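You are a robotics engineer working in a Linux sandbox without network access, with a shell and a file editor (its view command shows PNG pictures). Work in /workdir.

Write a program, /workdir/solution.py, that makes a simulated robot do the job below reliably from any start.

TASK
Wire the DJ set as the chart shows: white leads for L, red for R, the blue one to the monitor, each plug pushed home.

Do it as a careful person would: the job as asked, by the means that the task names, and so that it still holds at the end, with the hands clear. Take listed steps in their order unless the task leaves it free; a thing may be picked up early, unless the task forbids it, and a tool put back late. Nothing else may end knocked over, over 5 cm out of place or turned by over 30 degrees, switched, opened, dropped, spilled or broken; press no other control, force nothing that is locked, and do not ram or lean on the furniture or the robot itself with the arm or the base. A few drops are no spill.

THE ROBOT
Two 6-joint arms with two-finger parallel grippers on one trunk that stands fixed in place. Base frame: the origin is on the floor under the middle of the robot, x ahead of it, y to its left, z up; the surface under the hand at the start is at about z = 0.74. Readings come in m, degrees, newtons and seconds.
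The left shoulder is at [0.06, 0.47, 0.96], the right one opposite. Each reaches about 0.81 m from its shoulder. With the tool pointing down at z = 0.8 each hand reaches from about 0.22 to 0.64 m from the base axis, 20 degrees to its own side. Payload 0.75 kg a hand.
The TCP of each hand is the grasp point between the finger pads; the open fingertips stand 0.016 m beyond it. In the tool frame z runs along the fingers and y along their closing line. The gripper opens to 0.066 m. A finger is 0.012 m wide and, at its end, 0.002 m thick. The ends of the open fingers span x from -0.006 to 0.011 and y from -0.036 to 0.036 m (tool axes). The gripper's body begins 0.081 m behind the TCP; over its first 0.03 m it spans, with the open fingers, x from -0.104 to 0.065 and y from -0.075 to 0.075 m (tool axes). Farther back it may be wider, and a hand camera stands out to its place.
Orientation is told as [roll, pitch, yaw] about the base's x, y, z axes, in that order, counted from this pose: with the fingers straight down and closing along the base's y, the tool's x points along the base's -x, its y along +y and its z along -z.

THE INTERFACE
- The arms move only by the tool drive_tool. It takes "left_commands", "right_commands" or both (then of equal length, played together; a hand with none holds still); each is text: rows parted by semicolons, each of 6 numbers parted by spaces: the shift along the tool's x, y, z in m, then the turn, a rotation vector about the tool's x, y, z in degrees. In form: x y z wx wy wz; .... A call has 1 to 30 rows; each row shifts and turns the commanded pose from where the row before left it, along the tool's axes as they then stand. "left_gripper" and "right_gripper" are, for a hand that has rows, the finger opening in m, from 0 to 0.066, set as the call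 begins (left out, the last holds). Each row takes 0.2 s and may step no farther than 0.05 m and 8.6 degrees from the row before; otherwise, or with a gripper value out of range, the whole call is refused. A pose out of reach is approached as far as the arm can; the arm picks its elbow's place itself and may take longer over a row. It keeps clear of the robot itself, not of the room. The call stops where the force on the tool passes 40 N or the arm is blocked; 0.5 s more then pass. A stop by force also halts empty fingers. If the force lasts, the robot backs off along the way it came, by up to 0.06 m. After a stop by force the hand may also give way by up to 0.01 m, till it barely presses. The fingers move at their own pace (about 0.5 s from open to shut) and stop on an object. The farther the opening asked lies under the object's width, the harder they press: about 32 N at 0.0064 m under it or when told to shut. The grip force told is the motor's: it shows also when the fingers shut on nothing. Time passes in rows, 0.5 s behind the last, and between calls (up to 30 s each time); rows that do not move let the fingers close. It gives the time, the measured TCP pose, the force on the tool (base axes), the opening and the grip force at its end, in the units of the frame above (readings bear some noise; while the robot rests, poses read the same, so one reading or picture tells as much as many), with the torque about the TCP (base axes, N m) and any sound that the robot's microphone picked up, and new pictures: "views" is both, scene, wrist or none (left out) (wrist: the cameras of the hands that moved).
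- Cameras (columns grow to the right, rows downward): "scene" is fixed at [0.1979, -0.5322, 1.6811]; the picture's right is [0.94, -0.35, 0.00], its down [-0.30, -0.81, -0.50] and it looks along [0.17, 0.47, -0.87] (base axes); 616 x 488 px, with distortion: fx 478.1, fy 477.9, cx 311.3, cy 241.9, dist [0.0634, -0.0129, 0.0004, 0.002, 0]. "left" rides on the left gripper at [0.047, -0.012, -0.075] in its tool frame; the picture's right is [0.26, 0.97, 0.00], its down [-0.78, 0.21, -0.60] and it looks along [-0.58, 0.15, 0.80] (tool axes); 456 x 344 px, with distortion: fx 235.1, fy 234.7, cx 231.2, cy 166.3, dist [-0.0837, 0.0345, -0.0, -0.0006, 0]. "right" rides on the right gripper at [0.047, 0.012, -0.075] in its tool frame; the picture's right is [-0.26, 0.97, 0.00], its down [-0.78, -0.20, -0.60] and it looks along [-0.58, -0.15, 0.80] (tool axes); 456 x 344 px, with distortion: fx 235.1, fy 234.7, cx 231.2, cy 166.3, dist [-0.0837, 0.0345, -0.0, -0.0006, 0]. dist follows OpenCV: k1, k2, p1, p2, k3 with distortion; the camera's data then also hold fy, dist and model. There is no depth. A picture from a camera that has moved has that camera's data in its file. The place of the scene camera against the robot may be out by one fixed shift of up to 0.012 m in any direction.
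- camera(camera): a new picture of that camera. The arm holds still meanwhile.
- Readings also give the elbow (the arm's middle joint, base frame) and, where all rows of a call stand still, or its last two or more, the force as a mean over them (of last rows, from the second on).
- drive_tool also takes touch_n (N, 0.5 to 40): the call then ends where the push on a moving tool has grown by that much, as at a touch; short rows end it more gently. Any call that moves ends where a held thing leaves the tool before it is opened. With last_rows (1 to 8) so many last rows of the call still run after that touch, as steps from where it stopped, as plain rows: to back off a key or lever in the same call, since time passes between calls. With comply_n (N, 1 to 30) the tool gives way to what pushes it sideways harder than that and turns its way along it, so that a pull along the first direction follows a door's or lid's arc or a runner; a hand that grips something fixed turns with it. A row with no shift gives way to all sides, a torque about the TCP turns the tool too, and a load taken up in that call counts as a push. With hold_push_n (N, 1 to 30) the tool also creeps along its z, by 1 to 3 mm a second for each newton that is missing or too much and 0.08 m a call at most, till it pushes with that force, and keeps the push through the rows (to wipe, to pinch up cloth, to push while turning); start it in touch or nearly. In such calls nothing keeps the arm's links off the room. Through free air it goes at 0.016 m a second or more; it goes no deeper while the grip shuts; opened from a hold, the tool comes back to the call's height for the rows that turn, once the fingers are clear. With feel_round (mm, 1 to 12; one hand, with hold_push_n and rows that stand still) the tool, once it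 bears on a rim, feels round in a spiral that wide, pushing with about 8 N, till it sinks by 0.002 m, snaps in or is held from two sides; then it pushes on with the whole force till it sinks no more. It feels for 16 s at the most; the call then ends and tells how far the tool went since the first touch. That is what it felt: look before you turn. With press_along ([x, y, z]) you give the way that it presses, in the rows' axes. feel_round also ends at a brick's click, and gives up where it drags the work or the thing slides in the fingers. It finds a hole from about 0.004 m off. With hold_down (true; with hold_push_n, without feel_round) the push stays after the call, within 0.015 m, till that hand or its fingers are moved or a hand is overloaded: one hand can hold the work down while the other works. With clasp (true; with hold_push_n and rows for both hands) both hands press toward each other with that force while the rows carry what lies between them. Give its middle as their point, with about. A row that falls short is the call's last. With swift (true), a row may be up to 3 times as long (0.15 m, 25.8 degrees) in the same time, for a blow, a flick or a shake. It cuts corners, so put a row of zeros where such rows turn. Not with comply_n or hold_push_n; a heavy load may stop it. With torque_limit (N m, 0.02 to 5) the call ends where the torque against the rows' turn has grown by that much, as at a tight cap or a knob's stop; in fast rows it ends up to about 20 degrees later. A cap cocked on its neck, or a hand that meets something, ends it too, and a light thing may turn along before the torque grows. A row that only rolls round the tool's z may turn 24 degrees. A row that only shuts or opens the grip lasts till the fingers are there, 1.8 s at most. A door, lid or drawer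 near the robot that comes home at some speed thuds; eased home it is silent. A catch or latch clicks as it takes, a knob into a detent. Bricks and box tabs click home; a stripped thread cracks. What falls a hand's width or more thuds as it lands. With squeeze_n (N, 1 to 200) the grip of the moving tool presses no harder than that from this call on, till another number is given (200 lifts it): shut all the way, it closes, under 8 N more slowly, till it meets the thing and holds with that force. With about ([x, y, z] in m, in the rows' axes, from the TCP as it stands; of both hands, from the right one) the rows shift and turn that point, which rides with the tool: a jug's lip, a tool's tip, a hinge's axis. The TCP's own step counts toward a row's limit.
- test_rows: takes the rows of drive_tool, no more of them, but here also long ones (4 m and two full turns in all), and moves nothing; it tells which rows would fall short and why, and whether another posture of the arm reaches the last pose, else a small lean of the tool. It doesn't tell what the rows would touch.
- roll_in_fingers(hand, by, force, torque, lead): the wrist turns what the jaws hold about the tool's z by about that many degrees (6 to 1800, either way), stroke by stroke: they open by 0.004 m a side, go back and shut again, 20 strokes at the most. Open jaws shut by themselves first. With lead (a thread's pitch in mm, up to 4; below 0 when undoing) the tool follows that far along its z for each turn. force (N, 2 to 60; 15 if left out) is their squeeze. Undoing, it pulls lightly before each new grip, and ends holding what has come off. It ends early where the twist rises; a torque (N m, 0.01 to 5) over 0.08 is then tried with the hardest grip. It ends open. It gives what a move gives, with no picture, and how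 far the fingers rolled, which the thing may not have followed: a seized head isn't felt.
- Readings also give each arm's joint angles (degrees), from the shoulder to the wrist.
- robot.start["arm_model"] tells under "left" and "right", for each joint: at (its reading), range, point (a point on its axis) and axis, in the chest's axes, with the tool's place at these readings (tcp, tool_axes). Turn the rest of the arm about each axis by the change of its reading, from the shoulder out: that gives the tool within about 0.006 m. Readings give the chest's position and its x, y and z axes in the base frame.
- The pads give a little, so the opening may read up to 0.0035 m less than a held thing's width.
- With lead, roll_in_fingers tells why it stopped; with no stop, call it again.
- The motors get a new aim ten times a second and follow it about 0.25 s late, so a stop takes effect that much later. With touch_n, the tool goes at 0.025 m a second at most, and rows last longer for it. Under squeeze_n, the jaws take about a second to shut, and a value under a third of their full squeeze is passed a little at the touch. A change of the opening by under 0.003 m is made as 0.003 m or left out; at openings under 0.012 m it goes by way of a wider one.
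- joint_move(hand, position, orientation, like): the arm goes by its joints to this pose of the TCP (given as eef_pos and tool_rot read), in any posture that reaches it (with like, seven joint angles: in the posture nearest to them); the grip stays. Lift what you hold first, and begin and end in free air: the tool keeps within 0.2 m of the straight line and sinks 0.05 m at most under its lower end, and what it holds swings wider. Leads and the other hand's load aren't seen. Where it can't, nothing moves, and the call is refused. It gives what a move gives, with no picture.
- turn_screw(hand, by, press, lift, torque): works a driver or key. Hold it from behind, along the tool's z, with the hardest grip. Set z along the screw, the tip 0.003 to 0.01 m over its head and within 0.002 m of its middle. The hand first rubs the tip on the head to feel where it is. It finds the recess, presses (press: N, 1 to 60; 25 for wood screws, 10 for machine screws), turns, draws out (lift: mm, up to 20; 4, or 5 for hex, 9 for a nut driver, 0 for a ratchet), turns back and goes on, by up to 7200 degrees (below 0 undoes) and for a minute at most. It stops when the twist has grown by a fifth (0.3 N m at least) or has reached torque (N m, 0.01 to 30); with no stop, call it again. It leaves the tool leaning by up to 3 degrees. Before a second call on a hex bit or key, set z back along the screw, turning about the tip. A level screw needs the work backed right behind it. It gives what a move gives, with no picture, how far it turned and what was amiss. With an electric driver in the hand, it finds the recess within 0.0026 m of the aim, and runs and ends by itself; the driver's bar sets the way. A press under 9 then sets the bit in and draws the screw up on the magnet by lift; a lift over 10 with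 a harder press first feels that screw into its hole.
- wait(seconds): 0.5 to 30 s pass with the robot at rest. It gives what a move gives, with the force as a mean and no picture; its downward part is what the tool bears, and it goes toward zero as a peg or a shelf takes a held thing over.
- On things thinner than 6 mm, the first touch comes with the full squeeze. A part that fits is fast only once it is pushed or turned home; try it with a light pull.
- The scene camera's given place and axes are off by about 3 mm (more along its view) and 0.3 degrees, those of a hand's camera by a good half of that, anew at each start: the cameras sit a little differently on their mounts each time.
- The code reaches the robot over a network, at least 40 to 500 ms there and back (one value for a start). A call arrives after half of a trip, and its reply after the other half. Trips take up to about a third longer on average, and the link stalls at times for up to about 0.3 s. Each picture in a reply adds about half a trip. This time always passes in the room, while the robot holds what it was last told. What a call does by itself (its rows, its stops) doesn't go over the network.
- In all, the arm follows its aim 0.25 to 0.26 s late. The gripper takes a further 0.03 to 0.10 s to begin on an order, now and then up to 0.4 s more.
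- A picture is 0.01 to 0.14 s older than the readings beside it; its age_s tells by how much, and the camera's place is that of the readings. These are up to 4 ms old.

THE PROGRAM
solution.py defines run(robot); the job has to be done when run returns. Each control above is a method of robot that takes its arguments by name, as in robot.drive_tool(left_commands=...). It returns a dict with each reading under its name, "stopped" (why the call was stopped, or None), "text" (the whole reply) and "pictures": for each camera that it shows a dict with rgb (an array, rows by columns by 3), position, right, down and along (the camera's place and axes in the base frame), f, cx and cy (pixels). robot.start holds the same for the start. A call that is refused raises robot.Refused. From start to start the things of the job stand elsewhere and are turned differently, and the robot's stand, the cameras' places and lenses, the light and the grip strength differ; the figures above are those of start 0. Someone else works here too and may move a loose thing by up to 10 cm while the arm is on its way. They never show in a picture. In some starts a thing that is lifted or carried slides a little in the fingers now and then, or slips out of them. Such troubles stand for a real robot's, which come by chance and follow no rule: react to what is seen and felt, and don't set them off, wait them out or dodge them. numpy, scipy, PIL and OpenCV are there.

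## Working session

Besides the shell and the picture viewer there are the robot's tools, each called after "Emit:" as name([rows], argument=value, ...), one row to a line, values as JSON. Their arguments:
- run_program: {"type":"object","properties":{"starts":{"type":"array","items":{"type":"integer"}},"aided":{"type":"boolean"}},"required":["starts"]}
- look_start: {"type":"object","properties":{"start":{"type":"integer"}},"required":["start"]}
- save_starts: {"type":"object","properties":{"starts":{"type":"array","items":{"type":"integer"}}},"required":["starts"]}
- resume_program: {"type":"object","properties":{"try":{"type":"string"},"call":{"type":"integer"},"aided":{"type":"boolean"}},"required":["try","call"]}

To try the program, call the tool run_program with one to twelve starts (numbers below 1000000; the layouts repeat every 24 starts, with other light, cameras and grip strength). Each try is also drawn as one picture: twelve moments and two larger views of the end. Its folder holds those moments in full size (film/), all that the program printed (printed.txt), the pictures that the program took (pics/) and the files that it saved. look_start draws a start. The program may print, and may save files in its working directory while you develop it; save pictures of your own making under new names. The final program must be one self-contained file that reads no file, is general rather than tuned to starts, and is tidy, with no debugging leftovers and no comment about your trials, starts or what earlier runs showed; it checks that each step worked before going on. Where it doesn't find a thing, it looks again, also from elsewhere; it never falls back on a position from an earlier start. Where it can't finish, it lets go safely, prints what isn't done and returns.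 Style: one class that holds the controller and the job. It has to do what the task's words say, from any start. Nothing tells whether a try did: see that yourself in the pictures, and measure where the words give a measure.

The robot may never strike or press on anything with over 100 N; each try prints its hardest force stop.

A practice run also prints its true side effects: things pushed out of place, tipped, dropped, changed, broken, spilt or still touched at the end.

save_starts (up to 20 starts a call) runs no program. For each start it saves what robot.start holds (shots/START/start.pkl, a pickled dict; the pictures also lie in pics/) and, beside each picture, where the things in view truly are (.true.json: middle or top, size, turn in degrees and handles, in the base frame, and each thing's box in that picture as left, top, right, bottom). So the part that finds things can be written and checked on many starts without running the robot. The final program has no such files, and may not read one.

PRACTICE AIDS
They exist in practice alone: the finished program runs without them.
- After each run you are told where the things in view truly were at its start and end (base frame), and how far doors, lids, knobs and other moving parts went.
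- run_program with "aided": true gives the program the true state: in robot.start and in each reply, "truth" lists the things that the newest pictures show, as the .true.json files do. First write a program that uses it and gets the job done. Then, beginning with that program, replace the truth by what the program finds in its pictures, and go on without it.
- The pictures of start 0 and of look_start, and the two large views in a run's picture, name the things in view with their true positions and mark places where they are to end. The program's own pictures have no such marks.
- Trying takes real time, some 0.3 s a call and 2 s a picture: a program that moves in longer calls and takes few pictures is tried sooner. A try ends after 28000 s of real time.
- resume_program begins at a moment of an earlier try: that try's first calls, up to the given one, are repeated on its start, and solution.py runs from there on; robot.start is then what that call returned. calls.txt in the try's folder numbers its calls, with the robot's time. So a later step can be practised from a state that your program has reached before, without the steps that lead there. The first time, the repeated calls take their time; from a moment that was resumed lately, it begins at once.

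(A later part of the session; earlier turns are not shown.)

```bash
cd /workdir/src; cat 20_vision.py 30_calib.py
```

```text
    # ---- Pictures ----

    def view(self, side):
        """The newest picture of a hand camera, as layers: three colours, brightness, visibility."""
        arm, picture = self.arms[side], self.reply["pictures"][side]
        axes = Rotation.from_matrix(np.column_stack([picture[k] for k in ("right", "down", "along")]))
        rotation = axes.as_matrix() @ arm.mount[1].T
        q = self.inverse(side, picture["position"] - rotation @ arm.mount[0], rotation, self.joints(side))
        view = Record(side=side, q=q, dist=picture["dist"], focal=np.array([picture["f"], picture["fy"]]),
                      middle=np.array([picture["cx"], picture["cy"]]))
        self.place_camera(view)
        rgb = picture["rgb"].astype(np.float32)
        lit = rgb[::4, ::4].reshape(-1, 3)
        lit = lit[lit[:, 1] >= np.percentile(lit[:, 1], 60)] + 1
        red, green, blue = cv2.split(rgb / np.median(lit / lit[:, 1:2], axis=0))
        view.layers = np.dstack([np.minimum(np.minimum(red, green), blue), red - np.maximum(green, blue),
                                 blue - red, np.maximum(np.maximum(red, green), blue), np.ones_like(red)])
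        for sense in (1, -1):
            self.hide_finger(view, sense)
        return view

    def hide(self, view, corners):
        """Mark what lies behind the hull of these corners as not seen."""
        seen = np.ascontiguousarray(view.layers[..., SEEN])
        cv2.fillConvexPoly(seen, cv2.convexHull(self.project(view, corners).astype(np.int32)), 0)
        view.layers[..., SEEN] = seen

    def hide_finger(self, view, sense):
        place, rotation = view.tool
        self.hide(view, place + (FINGER + Y * self.reply[view.side + "_opening"] / 2) * [1, sense, 1] @ rotation.T)

    def hide_plug(self, view, centre, axis, bare=True):
        """Mark what lies behind a plug, and behind its pin if that is bare, as not seen."""
        spokes = np.array([turn(axis * k * np.pi / 4) @ unit(np.cross(axis, Z)) for k in range(8)])
        for *ends, radius in ((CONE_END, BODY_HALF, BODY_RADIUS), (BODY_HALF, PIN_TIP, PIN_RADIUS))[:1 + bare]:
            self.hide(view, np.vstack([centre + axis * end + spokes * (radius + 0.0008) for end in ends]))

    def place_camera(self, view):
        arm = self.arms[view.side]
        place, rotation = view.tool = self.forward(view.side, view.q + arm.offset)
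        view.place = place + rotation @ (arm.mount[0] + arm.mount_shift)
        view.axes = rotation @ turn(arm.mount_turn) @ arm.mount[1]

    @staticmethod
    def project(view, points):
        local = (points - view.place).astype(np.float32) @ view.axes.astype(np.float32)
        depth = np.maximum(local[..., 2], 1e-3)
        x, y = np.clip(local[..., 0] / depth, -4, 4), np.clip(local[..., 1] / depth, -4, 4)
        k1, k2, p1, p2 = view.dist[:4]
        square = np.minimum(x * x + y * y, 2.5)
        gain = 1 + square * (k1 + square * k2) + 2 * (p1 * y + p2 * x)
        return np.stack([(x * gain + p2 * square) * view.focal[0] + view.middle[0],
                         (y * gain + p1 * square) * view.focal[1] + view.middle[1]], -1).astype(np.float32)

    def sample(self, view, points):
        """The layers where these points appear; all zero outside the picture."""
        pixels = self.project(view, points).reshape(-1, 2)
        count = len(pixels)
        pixels = np.pad(pixels, ((0, 256 - count % 256), (0, 0))).reshape(-1, 256, 2)
        values = cv2.remap(view.layers, pixels, None, cv2.INTER_LINEAR).reshape(-1, 5)
        return values[:count].reshape(points.shape[:-1] + (5,))

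    def fit_edges(self, views, outline, start, prior, spans):
        """Fit a model's outline to the edges in pictures; its parameters and the share of edges met.

        outline(parameters, eye) gives points, their tangents, the directions in which their layer
        falls, their layers and whether the fall may also be a rise.  prior gives scaled residuals.
        """
        x, steps = np.array(start, float), np.linspace(-1, 1, 25)
        for span in spans:
            planes, weights, visible = [], [], []
            for view in views:
                points, tangents, falls, layers, either = outline(x, view.place)
                across = unit(np.cross(tangents, points - view.place))
                across *= np.sign(np.sum(across * falls, axis=1))[:, None]
                pixel = norm(points - view.place) / view.focal[0]
                reach = np.maximum(span, 2.5 * pixel)
                probes = points[:, None] + (across * reach[:, None])[:, None] * steps[:, None]
                gap = (across * 0.8 * pixel[:, None])[:, None]
                inner, outer = self.sample(view, probes - gap), self.sample(view, probes + gap)
                index = np.arange(len(points))
                fall = (inner - outer)[index, :, layers]
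                fall = np.where(either[:, None], np.abs(fall), fall)
                fall /= (inner + outer)[:, :, BRIGHT].mean(axis=1, keepdims=True) / 2 + 15
                clear = np.minimum(inner, outer)[..., SEEN] > 0.99
                fall *= clear
                best = np.clip(np.argmax(fall * (1 - 0.5 * steps**2), axis=1), 1, len(steps) - 2)
                around = np.abs(steps - steps[best, None]) * reach[:, None] < 1.3 * pixel[:, None]
                peak = np.maximum(fall - 0.6 * fall[index, best, None], 0) * around + 1e-9 * around
                found = points + across * (reach * (peak @ steps) / peak.sum(axis=1))[:, None]
                planes.append(unit(np.cross(tangents, found - view.place)))
                visible.append(clear[:, len(steps) // 2])
                weights.append(np.clip((fall[index, best] - 0.03) / 0.15, 0, 1) * visible[-1])
            weights, visible = np.concatenate(weights), np.concatenate(visible)

            def misses(p):
                return np.concatenate([np.sum(plane * unit(outline(p, view.place)[0] - view.place), axis=1)
                                       * view.focal[0] for view, plane in zip(views, planes)])

            miss, bias = misses(x), prior(x)
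            nudges = np.eye(len(x)) * 1e-5
            slope = np.array([misses(x + n) - miss for n in nudges]).T / 1e-5
            pull = np.array([prior(x + n) - bias for n in nudges]).T / 1e-5
            change = np.zeros(len(x))
            for scale in (4.0, 2.0, 1.0, 0.7, 0.7):
                trust = weights / (1 + ((miss + slope @ change) / scale)**2)**2
                change = -np.linalg.solve((slope.T * trust) @ slope + pull.T @ pull,
                                          (slope.T * trust) @ miss + pull.T @ bias)
            x += change
        met = (np.abs(miss + slope @ change) < 1.0) & (weights > 0.3)
        return x, met.sum() / max(visible.sum(), 0.5 * len(visible))

    # ---- Sockets in pictures ----

    def ring_contrast(self, view, centres, heading=0.0):
        """For each colour, how clearly a socket's ring stands round each of these centres."""
        angles = np.arange(12) * 30 * DEG
        spokes = np.outer(np.cos(angles), level(heading + np.pi / 2)) + np.outer(np.sin(angles), Z)
        inner, ring, outer = (self.sample(view, centres[:, None] + spokes * r) for r in (0.0062, 0.0105, 0.0152))
        contrast = (ring - np.maximum(inner, outer))[..., :3] / (ring[..., BRIGHT, None] + 15)
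        seen = ring[..., SEEN] > 0.99
        contrast = np.sort(np.where(seen[..., None], contrast, 0.1), axis=1)
        return contrast[:, :8].mean(axis=1) * (seen.sum(axis=1) >= 7)[:, None]

    def fit_ring(self, views, colour, centre, heading, spread=(0.05, 0.05, 0.05, 10 * DEG)):
        """The centre and heading of a socket's ring and the share of its edges that were met."""
        angles = np.tile(np.arange(32) * np.pi / 16, 2)
        radii, senses = np.repeat([RING_INNER, RING_OUTER], 32), np.repeat([-1, 1], 32)

        def outline(p, _):
            across = level(p[3] + np.pi / 2)
            spokes = np.outer(np.cos(angles), across) + np.outer(np.sin(angles), Z)
            return (p[:3] + spokes * radii[:, None], np.cross(level(p[3]), spokes), spokes * senses[:, None],
                    np.full(64, COLOURS.index(colour)), np.zeros(64, bool))

        start = np.r_[centre, heading]
        x, share = self.fit_edges(views, outline, start, lambda p: (p - start) / spread, (0.003, 0.002, 0.001))
        return Record(colour=colour, centre=x[:3], heading=x[3], share=share)

    def find_rings(self, view, grid, headings=(0.0,)):
        """All socket rings that a picture shows near the points of a grid."""
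        grid = grid.reshape(-1, 3)
        grid = grid[(norm(grid - view.place) < 0.42) & (unit(grid - view.place)[:, 0] > 0.4)]
        top, hole = self.sample(view, grid + Z * 0.0105), self.sample(view, grid + Z * 0.0062)
        grid = grid[(top - hole)[:, :3].max(axis=1) > 0.1 * (top[:, BRIGHT] + 15)]
        contrast, rings = np.stack([self.ring_contrast(view, grid, h) for h in headings], axis=1), []
        while len(grid) and contrast.max() > 0.1:
            best, heading, colour = np.unravel_index(contrast.argmax(), contrast.shape)
            ring = self.fit_ring([view], COLOURS[colour], grid[best], headings[heading])
            if ring.share > 0.6 and abs(ring.centre[2] - grid[best, 2]) < 0.03:
                rings.append(ring)
            contrast[norm(np.cross(grid - view.place, unit(grid[best] - view.place))) < 0.016] = 0
        return rings

    def foot_heading(self, name, views):
        """The heading of a socket's device, from the line where its dark face stands on the table."""
        socket, headings = SOCKETS[name], np.arange(-45, 46) * DEG
        device = DEVICES[socket.device]
        line = lattice(np.arange(-10, 11) * 0.001, np.linspace(-0.9, 0.9, 25) * device.half, [0.0])[:, :, 0]
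        line[..., 1] += device.along - socket.along
        foot = np.array([line @ turn(Z * h).T for h in headings]) + np.r_[self.socket(name)[0][:2], TABLE]
        score = np.zeros(len(headings))
        for view in views:
            sight = unit(foot - view.place)
            step = unit(Z - sight * sight[..., 2:]) * norm(foot - view.place)[..., None] * 1.2 / view.focal[0]
            table, face = self.sample(view, foot - step), self.sample(view, foot + step)
            fall = (table - face)[..., BRIGHT] / (table[..., BRIGHT] + 15) * (np.minimum(table, face)[..., SEEN] > 0.99)
            score += np.clip(fall, -0.1, 0.35).mean(axis=2).max(axis=1)**3
        return headings[score.argmax()]

    def search(self, name, views, reach, headings):
        """Look for a socket this far round its known place and note where it is; the views that show it."""
        socket, mouth, steps = SOCKETS[name], self.socket(name)[0], np.arange(-reach, reach, 0.002)
        grid = mouth + lattice(steps, steps, [0.0]).reshape(-1, 3)
        for other, twin in SOCKETS.items():
            if other != name and twin.colour == socket.colour:
                grid = grid[norm(grid - mouth) < 0.9 * norm(grid - self.socket(other)[0])]
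        found = [(view, self.seen_at(view, self.sighting(view, ring.centre), mouth[2]), ring.share)
                 for view in views for ring in self.find_rings(view, grid, headings)
                 if ring.colour == socket.colour and abs(ring.centre[2] - mouth[2]) < 0.014]
        if found:
            best = max(found, key=lambda f: f[2] - norm(f[1] - f[0].place) - 2 * norm(f[1] - mouth))[1]
            self.devices[socket.device].centre += best - mouth
        return [view for view, centre, _ in found if norm(centre - best) < 0.012]

    def locate(self, name, views):
        """Find in wide views where a socket's device stands and how it is turned; False if it isn't seen."""
        showing = self.search(name, views, 0.12, np.arange(-3, 4) * 13 * DEG)
        if showing:
            device, mouth = self.devices[SOCKETS[name].device], self.socket(name)[0]
            device.heading = self.foot_heading(name, [view for view in views if norm(view.place - mouth) < 0.42])
            device.centre += mouth - self.socket(name)[0]
        return bool(showing) and self.refine(name, showing, 0.001)

    def refine(self, name, views, rise=0.004):
        """Fit a socket's ring, which may be this much higher, and note where it is; False if it doesn't fit."""
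        mouth, inward = self.socket(name)
        ring = self.fit_ring(views, SOCKETS[name].colour, mouth, heading_of(inward), (0.01, 0.01, rise, 0.001))
        if ring.share > 0.5:
            self.devices[SOCKETS[name].device].centre += ring.centre - mouth
        return ring.share > 0.5

    # ---- Plugs in pictures ----

    @staticmethod
    def plug_outline(centre, axis, eye, colour, bare=True, shaded=False):
        """The outline of a plug for fit_edges, with its pin if that is bare; shaded, white may look dark."""
        side = unit(np.cross(axis, eye - centre))
        top = np.cross(side, axis)
        behind = np.sign((centre - eye) @ axis)
        tint, either, parts = COLOURS.index(colour), shaded and colour == "white", []
        body, cone, pin = (np.linspace(*span) / 1000 for span in ((-15, 15, 11), (-26, -22, 3), (26, 41, 5)))
        for sense in (side, -side):
            edges = ((body, BODY_RADIUS, sense, tint, either),
                     (cone, 0.0028 + 0.16 * (cone - CONE_END), -sense, BRIGHT, False),
                     (pin, PIN_RADIUS, sense, BRIGHT, True))
            parts += [(np.outer(along, axis) + np.outer(radius, sense), axis, *edge)
                      for along, radius, *edge in edges[:2 + bare]]
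        neck = 0.0043 if (centre - axis * BODY_HALF - eye) @ axis > 0 else BODY_RADIUS - 0.0003
        for along, radius, degrees, *edge in (
                (BODY_HALF - 0.0003, behind * (BODY_RADIUS - 0.0003), (-40, -20, 0, 20, 40), axis, tint, either),
                (-BODY_HALF, neck, (-30, -15, 0, 15, 30), -axis, BRIGHT, False),
                (CONE_END, 0.0026, (-25, 0, 25), axis, BRIGHT, False)):
            angles = np.array(degrees) * DEG
            spokes = np.outer(np.cos(angles), top) + np.outer(np.sin(angles), side)
            tangents = side + np.outer(np.tan(angles), -top) * (np.sign(radius) * 0.8)
            parts.append((along * axis + radius * spokes, tangents, *edge))
        ball = (PIN_TIP - PIN_RADIUS) * axis
        ahead = unit(np.cross(eye - centre - ball, side))
        angles = np.array([-40, -20, 0, 20, 40]) * DEG
        spokes = np.outer(np.cos(angles), ahead) + np.outer(np.sin(angles), side)
        parts += [(ball + PIN_RADIUS * spokes, np.cross(spokes, eye - centre - ball), spokes, BRIGHT, True)] * bare
        points, tangents, falls = (np.vstack([np.broadcast_to(part[k], part[0].shape) for part in parts])
                                   for k in range(3))
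        counts = [len(part[0]) for part in parts]
        return (centre + points, tangents, falls, *(np.repeat([part[k] for part in parts], counts) for k in (3, 4)))

    def plug_likeness(self, view, colour, centres, axes):
        """How much the picture looks like a plug of this colour at each of these poses."""
        side = unit(np.cross(axes, view.place - centres))
        top = np.cross(side, axes)
        spots = np.array([(t, s, 0) for t in (-13, -7, 0, 7, 14) for s in (-4.4, 4.4)]
                         + [(t, s, 0) for t in (-13, -4, 4, 13) for s in (-9.3, 9.3)]
                         + [(-22, 0, 3), (-25, 0, 3), (24, 0, 0), (31, 0, 0), (38, 0, 0)]
                         + [(-32, s, 2) for s in (-1.5, 0, 1.5)]) / 1000
        values = self.sample(view, centres[:, None] + spots @ np.stack([axes, side, top], axis=1))
        tint, bright, seen = values[..., COLOURS.index(colour)], values[..., BRIGHT], values[..., SEEN] > 0.99
        body = np.sort(tint[:, :10], axis=1)[:, 1:8].mean(axis=1)
        flank = np.sort(tint[:, 10:18], axis=1)[:, 2:7].mean(axis=1)
        glow = bright[:, :10].mean(axis=1) + 15
        pin = np.median(tint[:, 20:23], axis=1)
        stands_out = np.minimum(body - flank, body - pin) / glow
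        dark_cone = 1 - (bright[:, 18:20].mean(axis=1) + 15) / glow
        cord = (tint[:, 23:].max(axis=1) - np.maximum(pin, tint[:, 18:20].mean(axis=1))) / glow * seen[:, 24]
        likeness = np.minimum(stands_out, 0.35) + 0.3 * stands_out + 0.6 * dark_cone + 0.4 * np.clip(cord, -0.3, 0.5)
        return likeness * (stands_out > 0.08) * seen[:, :10].all(axis=1) * seen[:, 18:21].all(axis=1)

    def fit_plug(self, view, colour, centre, axis, up=Z, spread=(0.02, 0.02, 0.003, 20 * DEG, 4 * DEG), **looks):
        """The pose of a plug near the given one and the share of its edges that were met.

        The spread is that of its shifts along, across and up, of its turn and of its pitch.
        """
        across = unit(np.cross(up, axis))
        frame = np.array([axis, across, np.cross(axis, across)])

        def pose(p):
            return centre + p[:3] @ frame, unit(axis + p[3:] @ frame[1:])

        x, share = self.fit_edges([view], lambda p, eye: self.plug_outline(*pose(p), eye, colour, **looks),
                                  np.zeros(5), lambda p: p / spread, (0.004, 0.002, 0.001))
        return Record(colour=colour, centre=pose(x)[0], axis=pose(x)[1], share=share,
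                      likeness=self.plug_likeness(view, colour, *(v[None] for v in pose(x)))[0])

    def table_map(self, view, grid, strict=False):
        """How strongly each colour stands out on a grid of 1.5 mm; strictly, white has to outshine the lit table."""
        flat = self.sample(view, grid)
        known = (flat[..., SEEN] > 0.99) & (unit(view.place - grid)[..., 2] > 0.4)
        white = np.where(known, flat[..., 0], np.median(flat[..., 0][known]) if known.any() else 0)
        white = cv2.GaussianBlur(white.clip(0, 255).astype(np.uint8), (0, 0), 1.0)
        ground = cv2.morphologyEx(white, cv2.MORPH_OPEN, np.ones((17, 17)))
        flat[..., 0] -= np.maximum(ground, cv2.medianBlur(white, 35)) if strict else ground
        return flat[..., :3] / (flat[..., BRIGHT, None] + 15) * known[..., None]

    def clutter(self, view, grid):
        """How surely a cord or a plug lies on each cell of such a grid, from 0 to 1."""
        return np.clip((self.table_map(view, grid, True).max(axis=2) - 0.13) / 0.1, 0, 1)

    def find_plugs(self, view, colours=COLOURS):
        """All plugs that a picture shows lying on the table."""
        grid = lattice(np.arange(0.12, 0.62, 0.0015), view.place[1] + np.arange(-0.36, 0.36, 0.0015),
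                       [TABLE + BODY_RADIUS])[:, :, 0]
        tints = self.table_map(view, grid)
        for name, device in self.devices.items():
            local = (grid - device.centre) @ turn(Z * device.heading)
            tints[(local[..., 0] > -0.004) & (np.abs(local[..., 1]) < DEVICES[name].half + 0.01)] = 0
        headings, shifts = (g.ravel() for g in np.meshgrid(np.arange(0, 360, 10) * DEG, np.arange(-6, 7) * 0.0025))
        axes, plugs = np.column_stack([np.cos(headings), np.sin(headings), 0 * headings]), []
        for colour in colours:
            thick = cv2.erode(tints[..., COLOURS.index(colour)], cv2.getStructuringElement(cv2.MORPH_ELLIPSE, (7, 7)))
            thick = cv2.GaussianBlur(thick, (0, 0), 1.2)
            for _ in range(30):
                cell = np.unravel_index(thick.argmax(), thick.shape)
                if thick[cell] < (0.08 if colour == "white" else 0.18):
                    break
                thick[norm(grid - grid[cell]) < 0.009] = 0
                centres = grid[cell] + axes * shifts[:, None]
                likeness = self.plug_likeness(view, colour, centres, axes)
                best = likeness.argmax()
                if likeness[best] < 0.45:
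                    continue
                opposite = np.argmax(likeness * (axes @ axes[best] < -0.9))
                fits = [self.fit_plug(view, colour, centres[k], axes[k])
                        for k in {best, opposite} if likeness[k] > likeness[best] - 0.25]
                plug = max(fits, key=lambda fit: fit.share + fit.likeness)
                if plug.share > 0.45 and plug.likeness > 0.45 and not any(
                        norm(plug.centre - p.centre) < 0.01 for p in plugs):
                    plugs.append(plug)
                    offset = grid - plug.centre
                    thick[(np.abs(offset @ plug.axis) < 0.022) & (norm(np.cross(offset, plug.axis)) < 0.007)] = 0
        return plugs

    # ---- Calibration ----

    @staticmethod
    def sighting(view, centre):
        """A point in the camera's axes, which stays valid when the calibration changes."""
        return (centre - view.place) @ view.axes

    @staticmethod
    def seen_at(view, sighting, height):
        """Where a sighting's ray meets this height."""
        ray = view.axes @ sighting
        return view.place + ray * (height - view.place[2]) / ray[2]

    @staticmethod
    def find_row(rings, near=None):
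        """The places of all sockets in the row that suits most of these (colour, centre) rings."""
        along = np.outer([s.along for s in SOCKETS.values()], Y)
        centres = np.array([centre for _, centre in rings])
        alike = np.array([[colour == s.colour for s in SOCKETS.values()] for colour, _ in rings])
        rows = [centres[i] - along[k] + along for i, k in np.argwhere(alike)]
        if near is not None:
            rows = [row for row in rows if abs(row[0, 1] - near[0, 1]) < 0.045] + [near]
        return max(rows, key=lambda row: (
            np.exp(-(norm((centres[:, None] - row) * [0.5, 1, 0]) / 0.02)**2) * alike).max(axis=1).sum())

    def adjust(self, sightings, landmarks):
        """Fit the arms' joint offsets, the cameras' mounts and the landmarks to all sightings.

        The landmarks are the sockets in their row, then plugs on the table.  A sighting is (view,
        landmark's index, point in the camera's axes, relative doubt of its range).
        """
        views = list({id(s[0]): s[0] for s in sightings}.values())
        which_view = [[id(v) for v in views].index(id(s[0])) for s in sightings]
        which_mark, seen, range_doubt = (np.array([s[k] for s in sightings]) for k in (1, 2, 3))
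        devices = np.array([socket.device for socket in SOCKETS.values()])
        stray = np.array([0.04 if DEVICES[name].loose else 0.002 for name in devices])
        in_row = 0.1**2 + (devices[:, None] == devices) * stray**2 + np.diag((0.0002 + 0.1 * stray)**2)
        in_height = 0.002**2 + np.eye(len(devices)) * 0.0003**2
        in_row = np.kron(in_row, np.diag([1, 1, 0])) + np.kron(in_height, np.diag([0, 0, 1]))
        arm_doubt = np.tile(np.repeat([0.04, 0.0015, 0.003], (6, 3, 3)), 2)
        plug_doubt = np.tile([0.1, 0.1, 0.0007], len(landmarks) - len(devices))
        whiten = block_diag(np.diag(1 / arm_doubt), np.linalg.inv(np.linalg.cholesky(in_row)), np.diag(1 / plug_doubt))

        def misses(x):
            for arm, own in zip(self.arms.values(), x[:24].reshape(2, 12)):
                arm.offset, arm.mount_shift, arm.mount_turn = own[:6].copy(), own[6:9].copy(), own[9:].copy()
            for view in views:
                self.place_camera(view)
            places, axes = np.array([v.place for v in views]), np.array([v.axes for v in views])
            local = np.einsum("ni,nij->nj", x[24:].reshape(-1, 3)[which_mark] - places[which_view], axes[which_view])
            return np.column_stack([(unit(local) - unit(seen)) / 0.002,
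                                    (norm(local) / norm(seen) - 1) / range_doubt])

        expected = np.r_[np.zeros(24), np.ravel(landmarks)]
        x = expected.copy()
        x[:24] = np.concatenate([np.r_[a.offset, a.mount_shift, a.mount_turn] for a in self.arms.values()])
        for tolerance in (40, 15, 6, 3, 2, 1.5, 1.5):
            miss, bias = misses(x), whiten @ (x - expected)
            slope = np.zeros(miss.shape + x.shape)
            for k in range(24):
                slope[:, :, k] = (misses(x + 1e-6 * (np.arange(len(x)) == k)) - miss) / 1e-6
            for k in range(3):
                moved = x + 1e-6 * np.r_[np.zeros(24), np.tile(np.eye(3)[k], len(landmarks))]
                slope[np.arange(len(miss)), :, 24 + 3 * which_mark + k] = (misses(moved) - miss) / 1e-6
            slope, miss_size = np.vstack([slope.reshape(-1, len(x)), whiten]), np.repeat(norm(miss), 4)
            trust = 1 / (1 + np.r_[miss_size / tolerance, bias / 3]**2)
            x -= np.linalg.solve((slope.T * trust) @ slope, (slope.T * trust) @ np.r_[miss.ravel(), bias])
        return x[24:].reshape(-1, 3), np.median(norm(misses(x)[:, :3]))

    def match_rings(self, rings, gate):
        """Name the (view, colour, sighting) rings; their sightings for adjust, and the row."""
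        placed = [(colour, self.seen_at(view, sighting, SOCKET_HEIGHT)) for view, colour, sighting in rings]
        row, sightings = self.find_row(placed), []
        for side in SIDES:
            own = [k for k, ring in enumerate(rings) if ring[0].side == side]
            own_row = self.find_row([placed[k] for k in own], row)
            for k in own:
                gaps = [norm((place - placed[k][1]) * [0.5, 1, 0]) + (socket.colour != placed[k][0])
                        for place, socket in zip(own_row, SOCKETS.values())]
                index = int(np.argmin(gaps))
                if gaps[index] < gate + 0.06 * DEVICES[list(SOCKETS.values())[index].device].loose:
                    sightings.append((rings[k][0], index, rings[k][2], 0.03))
        return sightings, list(row)

    def calibrate(self, views):
        """Calibrate both arms on the rings and plugs in these views and note where the row stands."""
        for heights, gate in (((-0.04, -0.02, 0, 0.02, 0.04), 0.04), ((-0.008, 0.008), 0.02)):
            grid = lattice(np.arange(0.38, 0.7, 0.003), np.arange(-0.3, 0.3, 0.002), np.add(heights, SOCKET_HEIGHT))
            rings = [(view, ring.colour, self.sighting(view, ring.centre))
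                     for view in views for ring in self.find_rings(view, grid + Y * view.place[1])]
            if min(sum(ring[0].side == side for ring in rings) for side in SIDES) < 8:
                return False
            self.adjust(*self.match_rings(rings, gate))
        plugs = [(view, plug.colour, self.sighting(view, plug.centre))
                 for view in views for plug in self.find_plugs(view) if plug.share > 0.75]
        for gate in (0.012, 0.005):
            sightings, landmarks = self.match_rings(rings, 0.012)
            colours = [None] * len(landmarks)
            for view, colour, sighting in plugs:
                centre = self.seen_at(view, sighting, TABLE + BODY_RADIUS)
                gaps = [norm(place - centre) + (colour != c) for place, c in zip(landmarks, colours)] + [gate]
                sightings.append((view, int(np.argmin(gaps)), sighting, 1.0))
                if min(gaps) == gate:
                    landmarks.append(centre)
                    colours.append(colour)
            places, residue = self.adjust(sightings, landmarks)
        for name in DEVICES:
            own = [place for place, socket in zip(places, SOCKETS.values()) if socket.device == name]
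            self.devices[name] = Record(centre=np.mean(own, axis=0), heading=0.0, lost=True)
        return residue < 2
```

```bash
cd /workdir/src; cat 40_track.py 50_pick.py
```

```text
    # ---- Keeping track of the plugs ----

    def tour(self, stations, sides=SIDES):
        """Views from these stations; the right hand starts from the last, so the hands stay apart."""
        views = []
        for pair in zip(stations, stations[::-1]):
            goals = {side: self.station(side, *station) for side, station in zip(SIDES, pair) if side in sides}
            self.move({side: self.way(side, *goal) if self.devices else [goal] for side, goal in goals.items()},
                      opening=0.066, look=True)
            views += [self.view(side) for side in goals]
        return views

    def look_at(self, point, short):
        """A view of a point by the nearer hand."""
        side = min(SIDES, key=lambda s: norm(point - self.arms[s].shoulder))
        self.travel(side, *self.viewpoint(side, point, short), opening=0.066, look=True)
        return self.view(side)

    def loose(self):
        """The plugs that are in no socket."""
        return [plug for name, plug in self.plugs.items() if self.state[name] == "empty"]

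    def in_view(self, view, plug):
        """Whether a view shows the whole of a plug's last known place from well above."""
        return plug.centre is not None and unit(view.place - plug.centre)[2] > 0.6 and (
            self.sample(view, plug.centre + np.outer([-0.03, 0, 0.03], plug.axis))[:, SEEN].min() > 0.99)

    def plugs_on_table(self, views, known):
        """The plugs of the known ones' colours that these views show on the table, each from its best view."""
        taken = [self.socket(name)[0] - self.socket(name)[1] * BODY_HALF
                 for name in SOCKETS if self.state[name] != "empty"]
        found = []
        for view in views:
            fits = self.find_plugs(view, {plug.colour for plug in known})
            for plug in known:
                if self.in_view(view, plug) and all(norm(fit.centre - plug.centre) > 0.012 for fit in fits):
                    fit = self.fit_plug(view, plug.colour, plug.centre, plug.axis)
                    if fit.share > 0.6 and norm(fit.centre - plug.centre) < 0.005:
                        fit.likeness = max(fit.likeness, 0.7)
                        fits.append(fit)
            for fit in fits:
                sight = unit(fit.centre - view.place)
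                fit.worth = fit.share + min(fit.likeness, 1.0) - 0.4 * norm(fit.centre - view.place)
                if fit.worth > 1.15 and all(norm(np.cross(centre - view.place, sight)) > 0.012 for centre in taken):
                    found.append(fit)
        plugs = []
        for plug in sorted(found, key=lambda p: -p.worth):
            if not any(p.colour == plug.colour and norm(p.centre - plug.centre) < 0.012 for p in plugs):
                plugs.append(plug)
        return plugs

    def note(self, views, colours=COLOURS):
        """Match the plugs in these views to the known ones, so that each keeps its socket."""
        known = [plug for plug in self.loose() if plug.colour in colours]
        found = self.plugs_on_table(views, known)
        cost = np.full((len(known), len(found) + len(known)), 9.0)
        for row, plug in enumerate(known):
            in_view = any(self.in_view(view, plug) for view in views)
            cost[row, len(found) + row] = 0.1 if in_view or plug.centre is None else 0.02
            plug.seen &= not in_view
            for column, other in enumerate(found):
                gap = 0.1 if plug.centre is None else (norm(plug.centre - other.centre)
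                                                       + 0.03 * norm(plug.axis - other.axis))
                if other.colour == plug.colour and self.within_lead(plug, other.centre, 0.04):
                    sure = np.clip((other.worth - 1.4) / 0.25, 0, 1)
                    cost[row, column] = min(gap, 0.03 + 0.25 * gap) * (4 - 3 * sure) - 0.2 * sure
        for row, column in zip(*linear_sum_assignment(cost)):
            if column < len(found):
                known[row].centre, known[row].axis, known[row].seen = found[column].centre, found[column].axis, True

    def within_lead(self, plug, place, slack):
        """Whether a plug can lie at this place, given where its other end is plugged in."""
        if self.state[MATE[plug.socket]] == "empty":
            return True
        mouth, inward = self.socket(MATE[plug.socket])
        return norm(place - mouth + inward * BODY_HALF) < LEAD_LENGTH + slack

    def survey(self, thorough):
        """Look the table over, and again from elsewhere while a plug is newly missing or, if thorough, any."""
        def missing():
            return [plug for plug in self.loose() if not plug.seen and (thorough or not plug.sought)]

        self.overview = []
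        for stations, short in zip(SURVEYS, (0.12, 0.03, 0.22)):
            self.overview += self.tour(stations)
            self.note(self.overview)
            for plug in missing()[:3]:
                if plug.centre is not None and not plug.seen:
                    self.overview.append(self.look_at(plug.centre, short))
                    self.note(self.overview, [plug.colour])
            if not missing():
                break
        for plug in self.loose():
            plug.sought = not plug.seen

    def pair_up(self, colour):
        """Share out the plugs of a colour among its sockets by how its untouched leads lie."""
        names = [name for name, socket in SOCKETS.items() if socket.colour == colour]
        middle = self.devices["mixer"].centre[1]

        def cost(plugs):
            total, centres = 0.0, {name: plug.centre for name, plug in zip(names, plugs)}
            for outer, inner in (pair for pair in CHART if pair[0] in names):
                outward, farther = np.sign(SOCKETS[outer].along), FARTHER.get(SOCKETS[outer].device, 0)
                ends = [(centres[name], sense) for name, sense in ((outer, outward), (inner, -outward))
                        if centres[name] is not None]
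                total -= sum(20 * sense * (centre[1] - middle) + farther * centre[0] for centre, sense in ends)
                if len(ends) == 2:
                    span = ends[0][0] - ends[1][0]
                    total += 2 * np.log1p(((norm(span) - LEAD_SPAN) / 0.008)**2) + (span[0] / 0.08)**2
            return total

        for name, plug in zip(names, min(itertools.permutations(self.plugs[name] for name in names), key=cost)):
            self.plugs[name], plug.socket = plug, name

    def find_devices(self, views):
        """Locate the lost devices by an empty socket, in these views or else in new ones."""
        for title, device in self.devices.items():
            names = [name for name in SOCKETS if SOCKETS[name].device == title and self.state[name] == "empty"]
            for short in (None, 0.22, 0.3, 0.16):
                if names and device.lost:
                    views = views + [self.look_at(device.centre, short)] if short else views
                    device.lost = not any(self.locate(name, views) for name in names)

    # ---- Picking up and laying down ----

    def in_hand(self, side):
        """The middle and the axis of the held plug in the base frame."""
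        held, (place, rotation) = self.arms[side].held, self.pose(side)
        return place + rotation @ held.centre, rotation @ held.axis

    @staticmethod
    def grasp(plug, tilt, roll, along=GRIP_AT):
        """The pose in which the shut pads lie on a plug and the fingertips on the table."""
        rotation = attitude(heading_of(plug.axis), tilt, roll)
        rise = turn(level(heading_of(plug.axis)) * roll) @ Z
        tips = np.vstack([(FINGER[:4] + Y * BODY_RADIUS) * [1, sense, 1] for sense in (1, -1)])
        place = plug.centre + plug.axis * along - rotation @ PAD
        place = place + rise * (TABLE - place[2] - (tips @ rotation[2]).min()) / rise[2]
        return Record(place=place, rotation=rotation, rise=rise, tilt=tilt, roll=roll,
                      hover=place + rise * 0.065 - plug.axis * 0.02)

    def plan_grasp(self, side, plug, tilts, most_roll):
        """The easiest grasp; a roll makes it shallow."""
        options = [self.grasp(plug, tilt, roll * DEG)
                   for tilt in tilts for roll in range(-most_roll, most_roll + 1, 5)]
        for option in options:
            option.cost = abs(option.roll) / (70 * DEG)
            option.poses = [(place, option.rotation)
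                            for place in (option.place, option.place + option.rise * 0.03, option.hover)]
        return self.easiest(side, options, 0.026)

    def free_spot(self, view, plug):
        """Where along a plug, and how wide, the fingers find least in their way; whether a cord lies ahead."""
        steps = np.arange(-34, 35) * 0.0015
        local = lattice(steps, steps, [0.0])[:, :, 0]
        clutter = self.clutter(view, plug.centre - Z * 0.002 + local @ turn(Z * heading_of(plug.axis)).T)
        along, aside = local[..., 0], np.abs(local[..., 1])

        liked = ((GRIP_AT, 0.026), (0.001, 0.02), (-0.011, 0.02), (0.009, 0.026))[plug.misgrips % 4]

        def trouble(option):
            swept = (np.abs(along - option[0]) < 0.009) & (aside > 0.0095) & (aside < option[1] / 2 + 0.005)
            return clutter[swept].mean() + (8 + 12 * plug.misgrips) * np.abs(np.subtract(option, liked)).sum()

        spot, opening = min(itertools.product(np.arange(-0.011, 0.01, 0.002), (0.02, 0.026)), key=trouble)
        ahead = (along > spot) & (along < PIN_TIP + 0.003) & (aside > 0.0095) & (aside < 0.014)
        return spot, opening, clutter[ahead].mean() > 0.06

    def pick(self, side, plug, tilt, most_roll):
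        """Take a plug off the table and measure it in the fingers."""
        grasp, expected = self.plan_grasp(side, plug, [tilt], most_roll), Record(**vars(plug))
        self.travel(side, grasp.hover, grasp.rotation, opening=0.04, look=True)
        view, plug.seen = self.view(side), False
        self.note([view], [plug.colour])
        grasp = self.plan_grasp(side, plug, [tilt], most_roll)
        if (not plug.seen or norm(plug.centre - expected.centre) > 0.03 or plug.axis @ expected.axis < 0.8
                or grasp.ease < -1.8):
            raise RuntimeError("a %s plug is not where it was" % plug.colour)
        spot, opening, covered = self.free_spot(view, plug)
        grasp = self.grasp(plug, tilt, grasp.roll, spot)
        self.move({side: [(grasp.place + grasp.rise * 0.024, grasp.rotation)]}, 0.015, opening=opening, look=True)
        near = self.fit_plug(self.view(side), plug.colour, plug.centre, plug.axis)
        if near.share > 0.6:
            plug.centre, plug.axis = near.centre, near.axis
        grasp = self.grasp(plug, tilt, grasp.roll, spot)
        poses, sink = [(grasp.place + grasp.rise * 0.016, grasp.rotation)], 0.002
        for _ in range(3):
            self.feel(side, poses + [(grasp.place - Z * sink, grasp.rotation)], 0.005)
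            short = self.pose(side)[0][2] - grasp.place[2]
            if short < 0.0012 + 0.008 * abs(grasp.roll):
                break
            poses, sink = [], sink + 0.002
        self.grip(side, 0.0)
        if not self.lift(side, plug, grasp.rise, covered):
            plug.misgrips, plug.seen = plug.misgrips + 1, False
            self.release(side)
            raise RuntimeError("the fingers did not get a %s plug alone" % plug.colour)

    def lift(self, side, plug, rise, covered):
        """Lift the gripped plug, from under a cord if it is covered; False if the fingers hold something else."""
        def fits():
            return abs(self.reply[side + "_opening"] - 0.0126) < 0.0022

        (place, rotation), back = self.pose(side), level(heading_of(plug.axis)) * -0.05 * covered
        if self.reply[side + "_opening"] > 0.0148:
            self.feel(side, [(place + rise * 0.012 - plug.axis * 0.02, rotation)], 0.004)
        if not fits():
            return False
        self.arms[side].held = Record(plug=plug, centre=(plug.centre - place) @ rotation * [1, 0, 1],
                                      axis=unit(plug.axis @ rotation * [1, 0, 1]), doubt=0.001)
        poses = [(place + back + rise * 0.004, rotation)] if covered else []
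        self.move({side: poses + [(place + back + rise * 0.055, rotation)]}, 0.015, look=True)
        if self.measure_held(self.view(side)) and fits():
            return True
        self.feel(side, [(place + back + rise * 0.006, rotation)], 0.01)
        return False

    def measure_held(self, view):
        """Measure the held plug and hide it in the view; it counts as slid or pitched only if that fits clearly better."""
        held, (place, rotation), soft = self.arms[view.side].held, view.tool, Record(**vars(view))
        soft.layers = cv2.GaussianBlur(view.layers, (0, 0), 0.5)
        soft.layers[..., SEEN] = 1
        self.hide_finger(soft, -OUTWARD[view.side])

        def fit(slide, pitch, doubt):
            axis = rotation @ turn(Y * pitch * DEG) @ held.axis
            return self.fit_plug(soft, held.plug.colour, place + rotation @ held.centre + axis * slide, axis,
                                 -rotation[:, 2], doubt * np.array([1, 0.3, 0.6, 5, 20]), shaded=True)

        best = fit(0, 0, held.doubt)
        needed = best.share + (0.15 if held.doubt < 0.001 else 0.08)
        for slide, pitch in itertools.product((0, -0.005, 0.005, -0.011, 0.011), (0, -10, 10)):
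            other = fit(slide, pitch, 0.002) if needed < 0.9 else best
            if other.share > needed:
                best, needed = other, other.share + 0.03
        if best.share > 0.5:
            held.centre, held.axis, held.doubt = (best.centre - place) @ rotation, best.axis @ rotation, 0.0002
        self.hide_plug(view, place + rotation @ held.centre, rotation @ held.axis)
        return best.share > 0.5

    @staticmethod
    def holding(held, centre, heading, roll):
        """The tool's pose that puts the held plug level at this place and heading."""
        swing = np.cross(held.axis, -X)
        rotation = attitude(heading, 0.0, roll) @ turn(swing * np.arccos(-held.axis[0]) / max(norm(swing), 1e-9))
        return centre - rotation @ held.centre, rotation

    def lay_down(self, side, aim=None):
        """Lay the held plug on a free spot near the aim, or near the hand, from which it can go to its socket."""
        held, mixer = self.arms[side].held, self.devices["mixer"].centre
        plug, (centre, axis) = held.plug, aim or self.in_hand(side)
        grid = lattice(np.arange(0.2, 0.6, 0.0015), np.arange(-0.6, 0.6, 0.0015) + mixer[1], [TABLE + 0.003])[:, :, 0]
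        clutter = grid[np.max([self.clutter(view, grid) for view in self.overview], axis=0) > 0.5]
        spots = []
        for place in lattice(np.arange(mixer[0] - 0.085, 0.25, -0.02), np.arange(-0.55, 0.56, 0.025) + mixer[1],
                             [TABLE + BODY_RADIUS]).reshape(-1, 3):
            if self.within_lead(plug, place, -0.06):
                crowding = min((norm(clutter - place) < 0.032).sum() / 500, 0.6)
                spots += [Record(centre=place, axis=way, cost=norm(place - centre) + 0.1 * norm(way - axis) + crowding)
                          for way in map(level, np.arange(-90, 91, 30) * DEG)]
        best = None
        for spot in sorted(spots, key=lambda s: s.cost):
            if best and 0.6 - 2 * spot.cost <= best.worth:
                break
            option = self.easiest(side, [
                Record(cost=abs(roll) / 60, poses=[self.holding(held, spot.centre, heading_of(spot.axis), roll * DEG)])
                for roll in (0, -10, 10)], 0.026)
            if option.ease > 0:
                option.ease = min(self.plan(spot, plug.socket).ease, 0.6)
            option.spot, option.worth = spot, max(option.ease, -0.5 - 3 * (option.room < 0.33)) - 2 * spot.cost
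            if not best or option.worth > best.worth:
                best = option
        place, rotation = best.poses[0]
        self.travel(side, place + Z * 0.02, rotation)
        self.feel(side, [(place + Z * 0.001, rotation)], 0.005)
        plug.centre, plug.axis, plug.seen, plug.laid = best.spot.centre, best.spot.axis, False, True
        self.release(side)
        self.follow(plug)

    def follow(self, plug):
        """Expect a lead's other plug to have been drawn after this one."""
        mate = self.plugs[MATE[plug.socket]]
        if mate.centre is not None and norm(mate.centre - plug.centre) > LEAD_LENGTH:
            mate.axis = unit(mate.centre - plug.centre)
            mate.centre, mate.seen = plug.centre + mate.axis * LEAD_SPAN, False

    def release(self, side):
        """Open the fingers and draw them up and off the plug."""
        self.arms[side].held = None
        self.grip(side, 0.026)
        place, rotation = self.pose(side)
        rise = unit(Z - rotation[:, 1] * rotation[2, 1])
        back = rotation[:, 0] * [1, 1, 0] * 0.012
        self.move({side: [(place + rise * 0.02, rotation), (place + rise * 0.05 + back, rotation)]}, 0.012)
```

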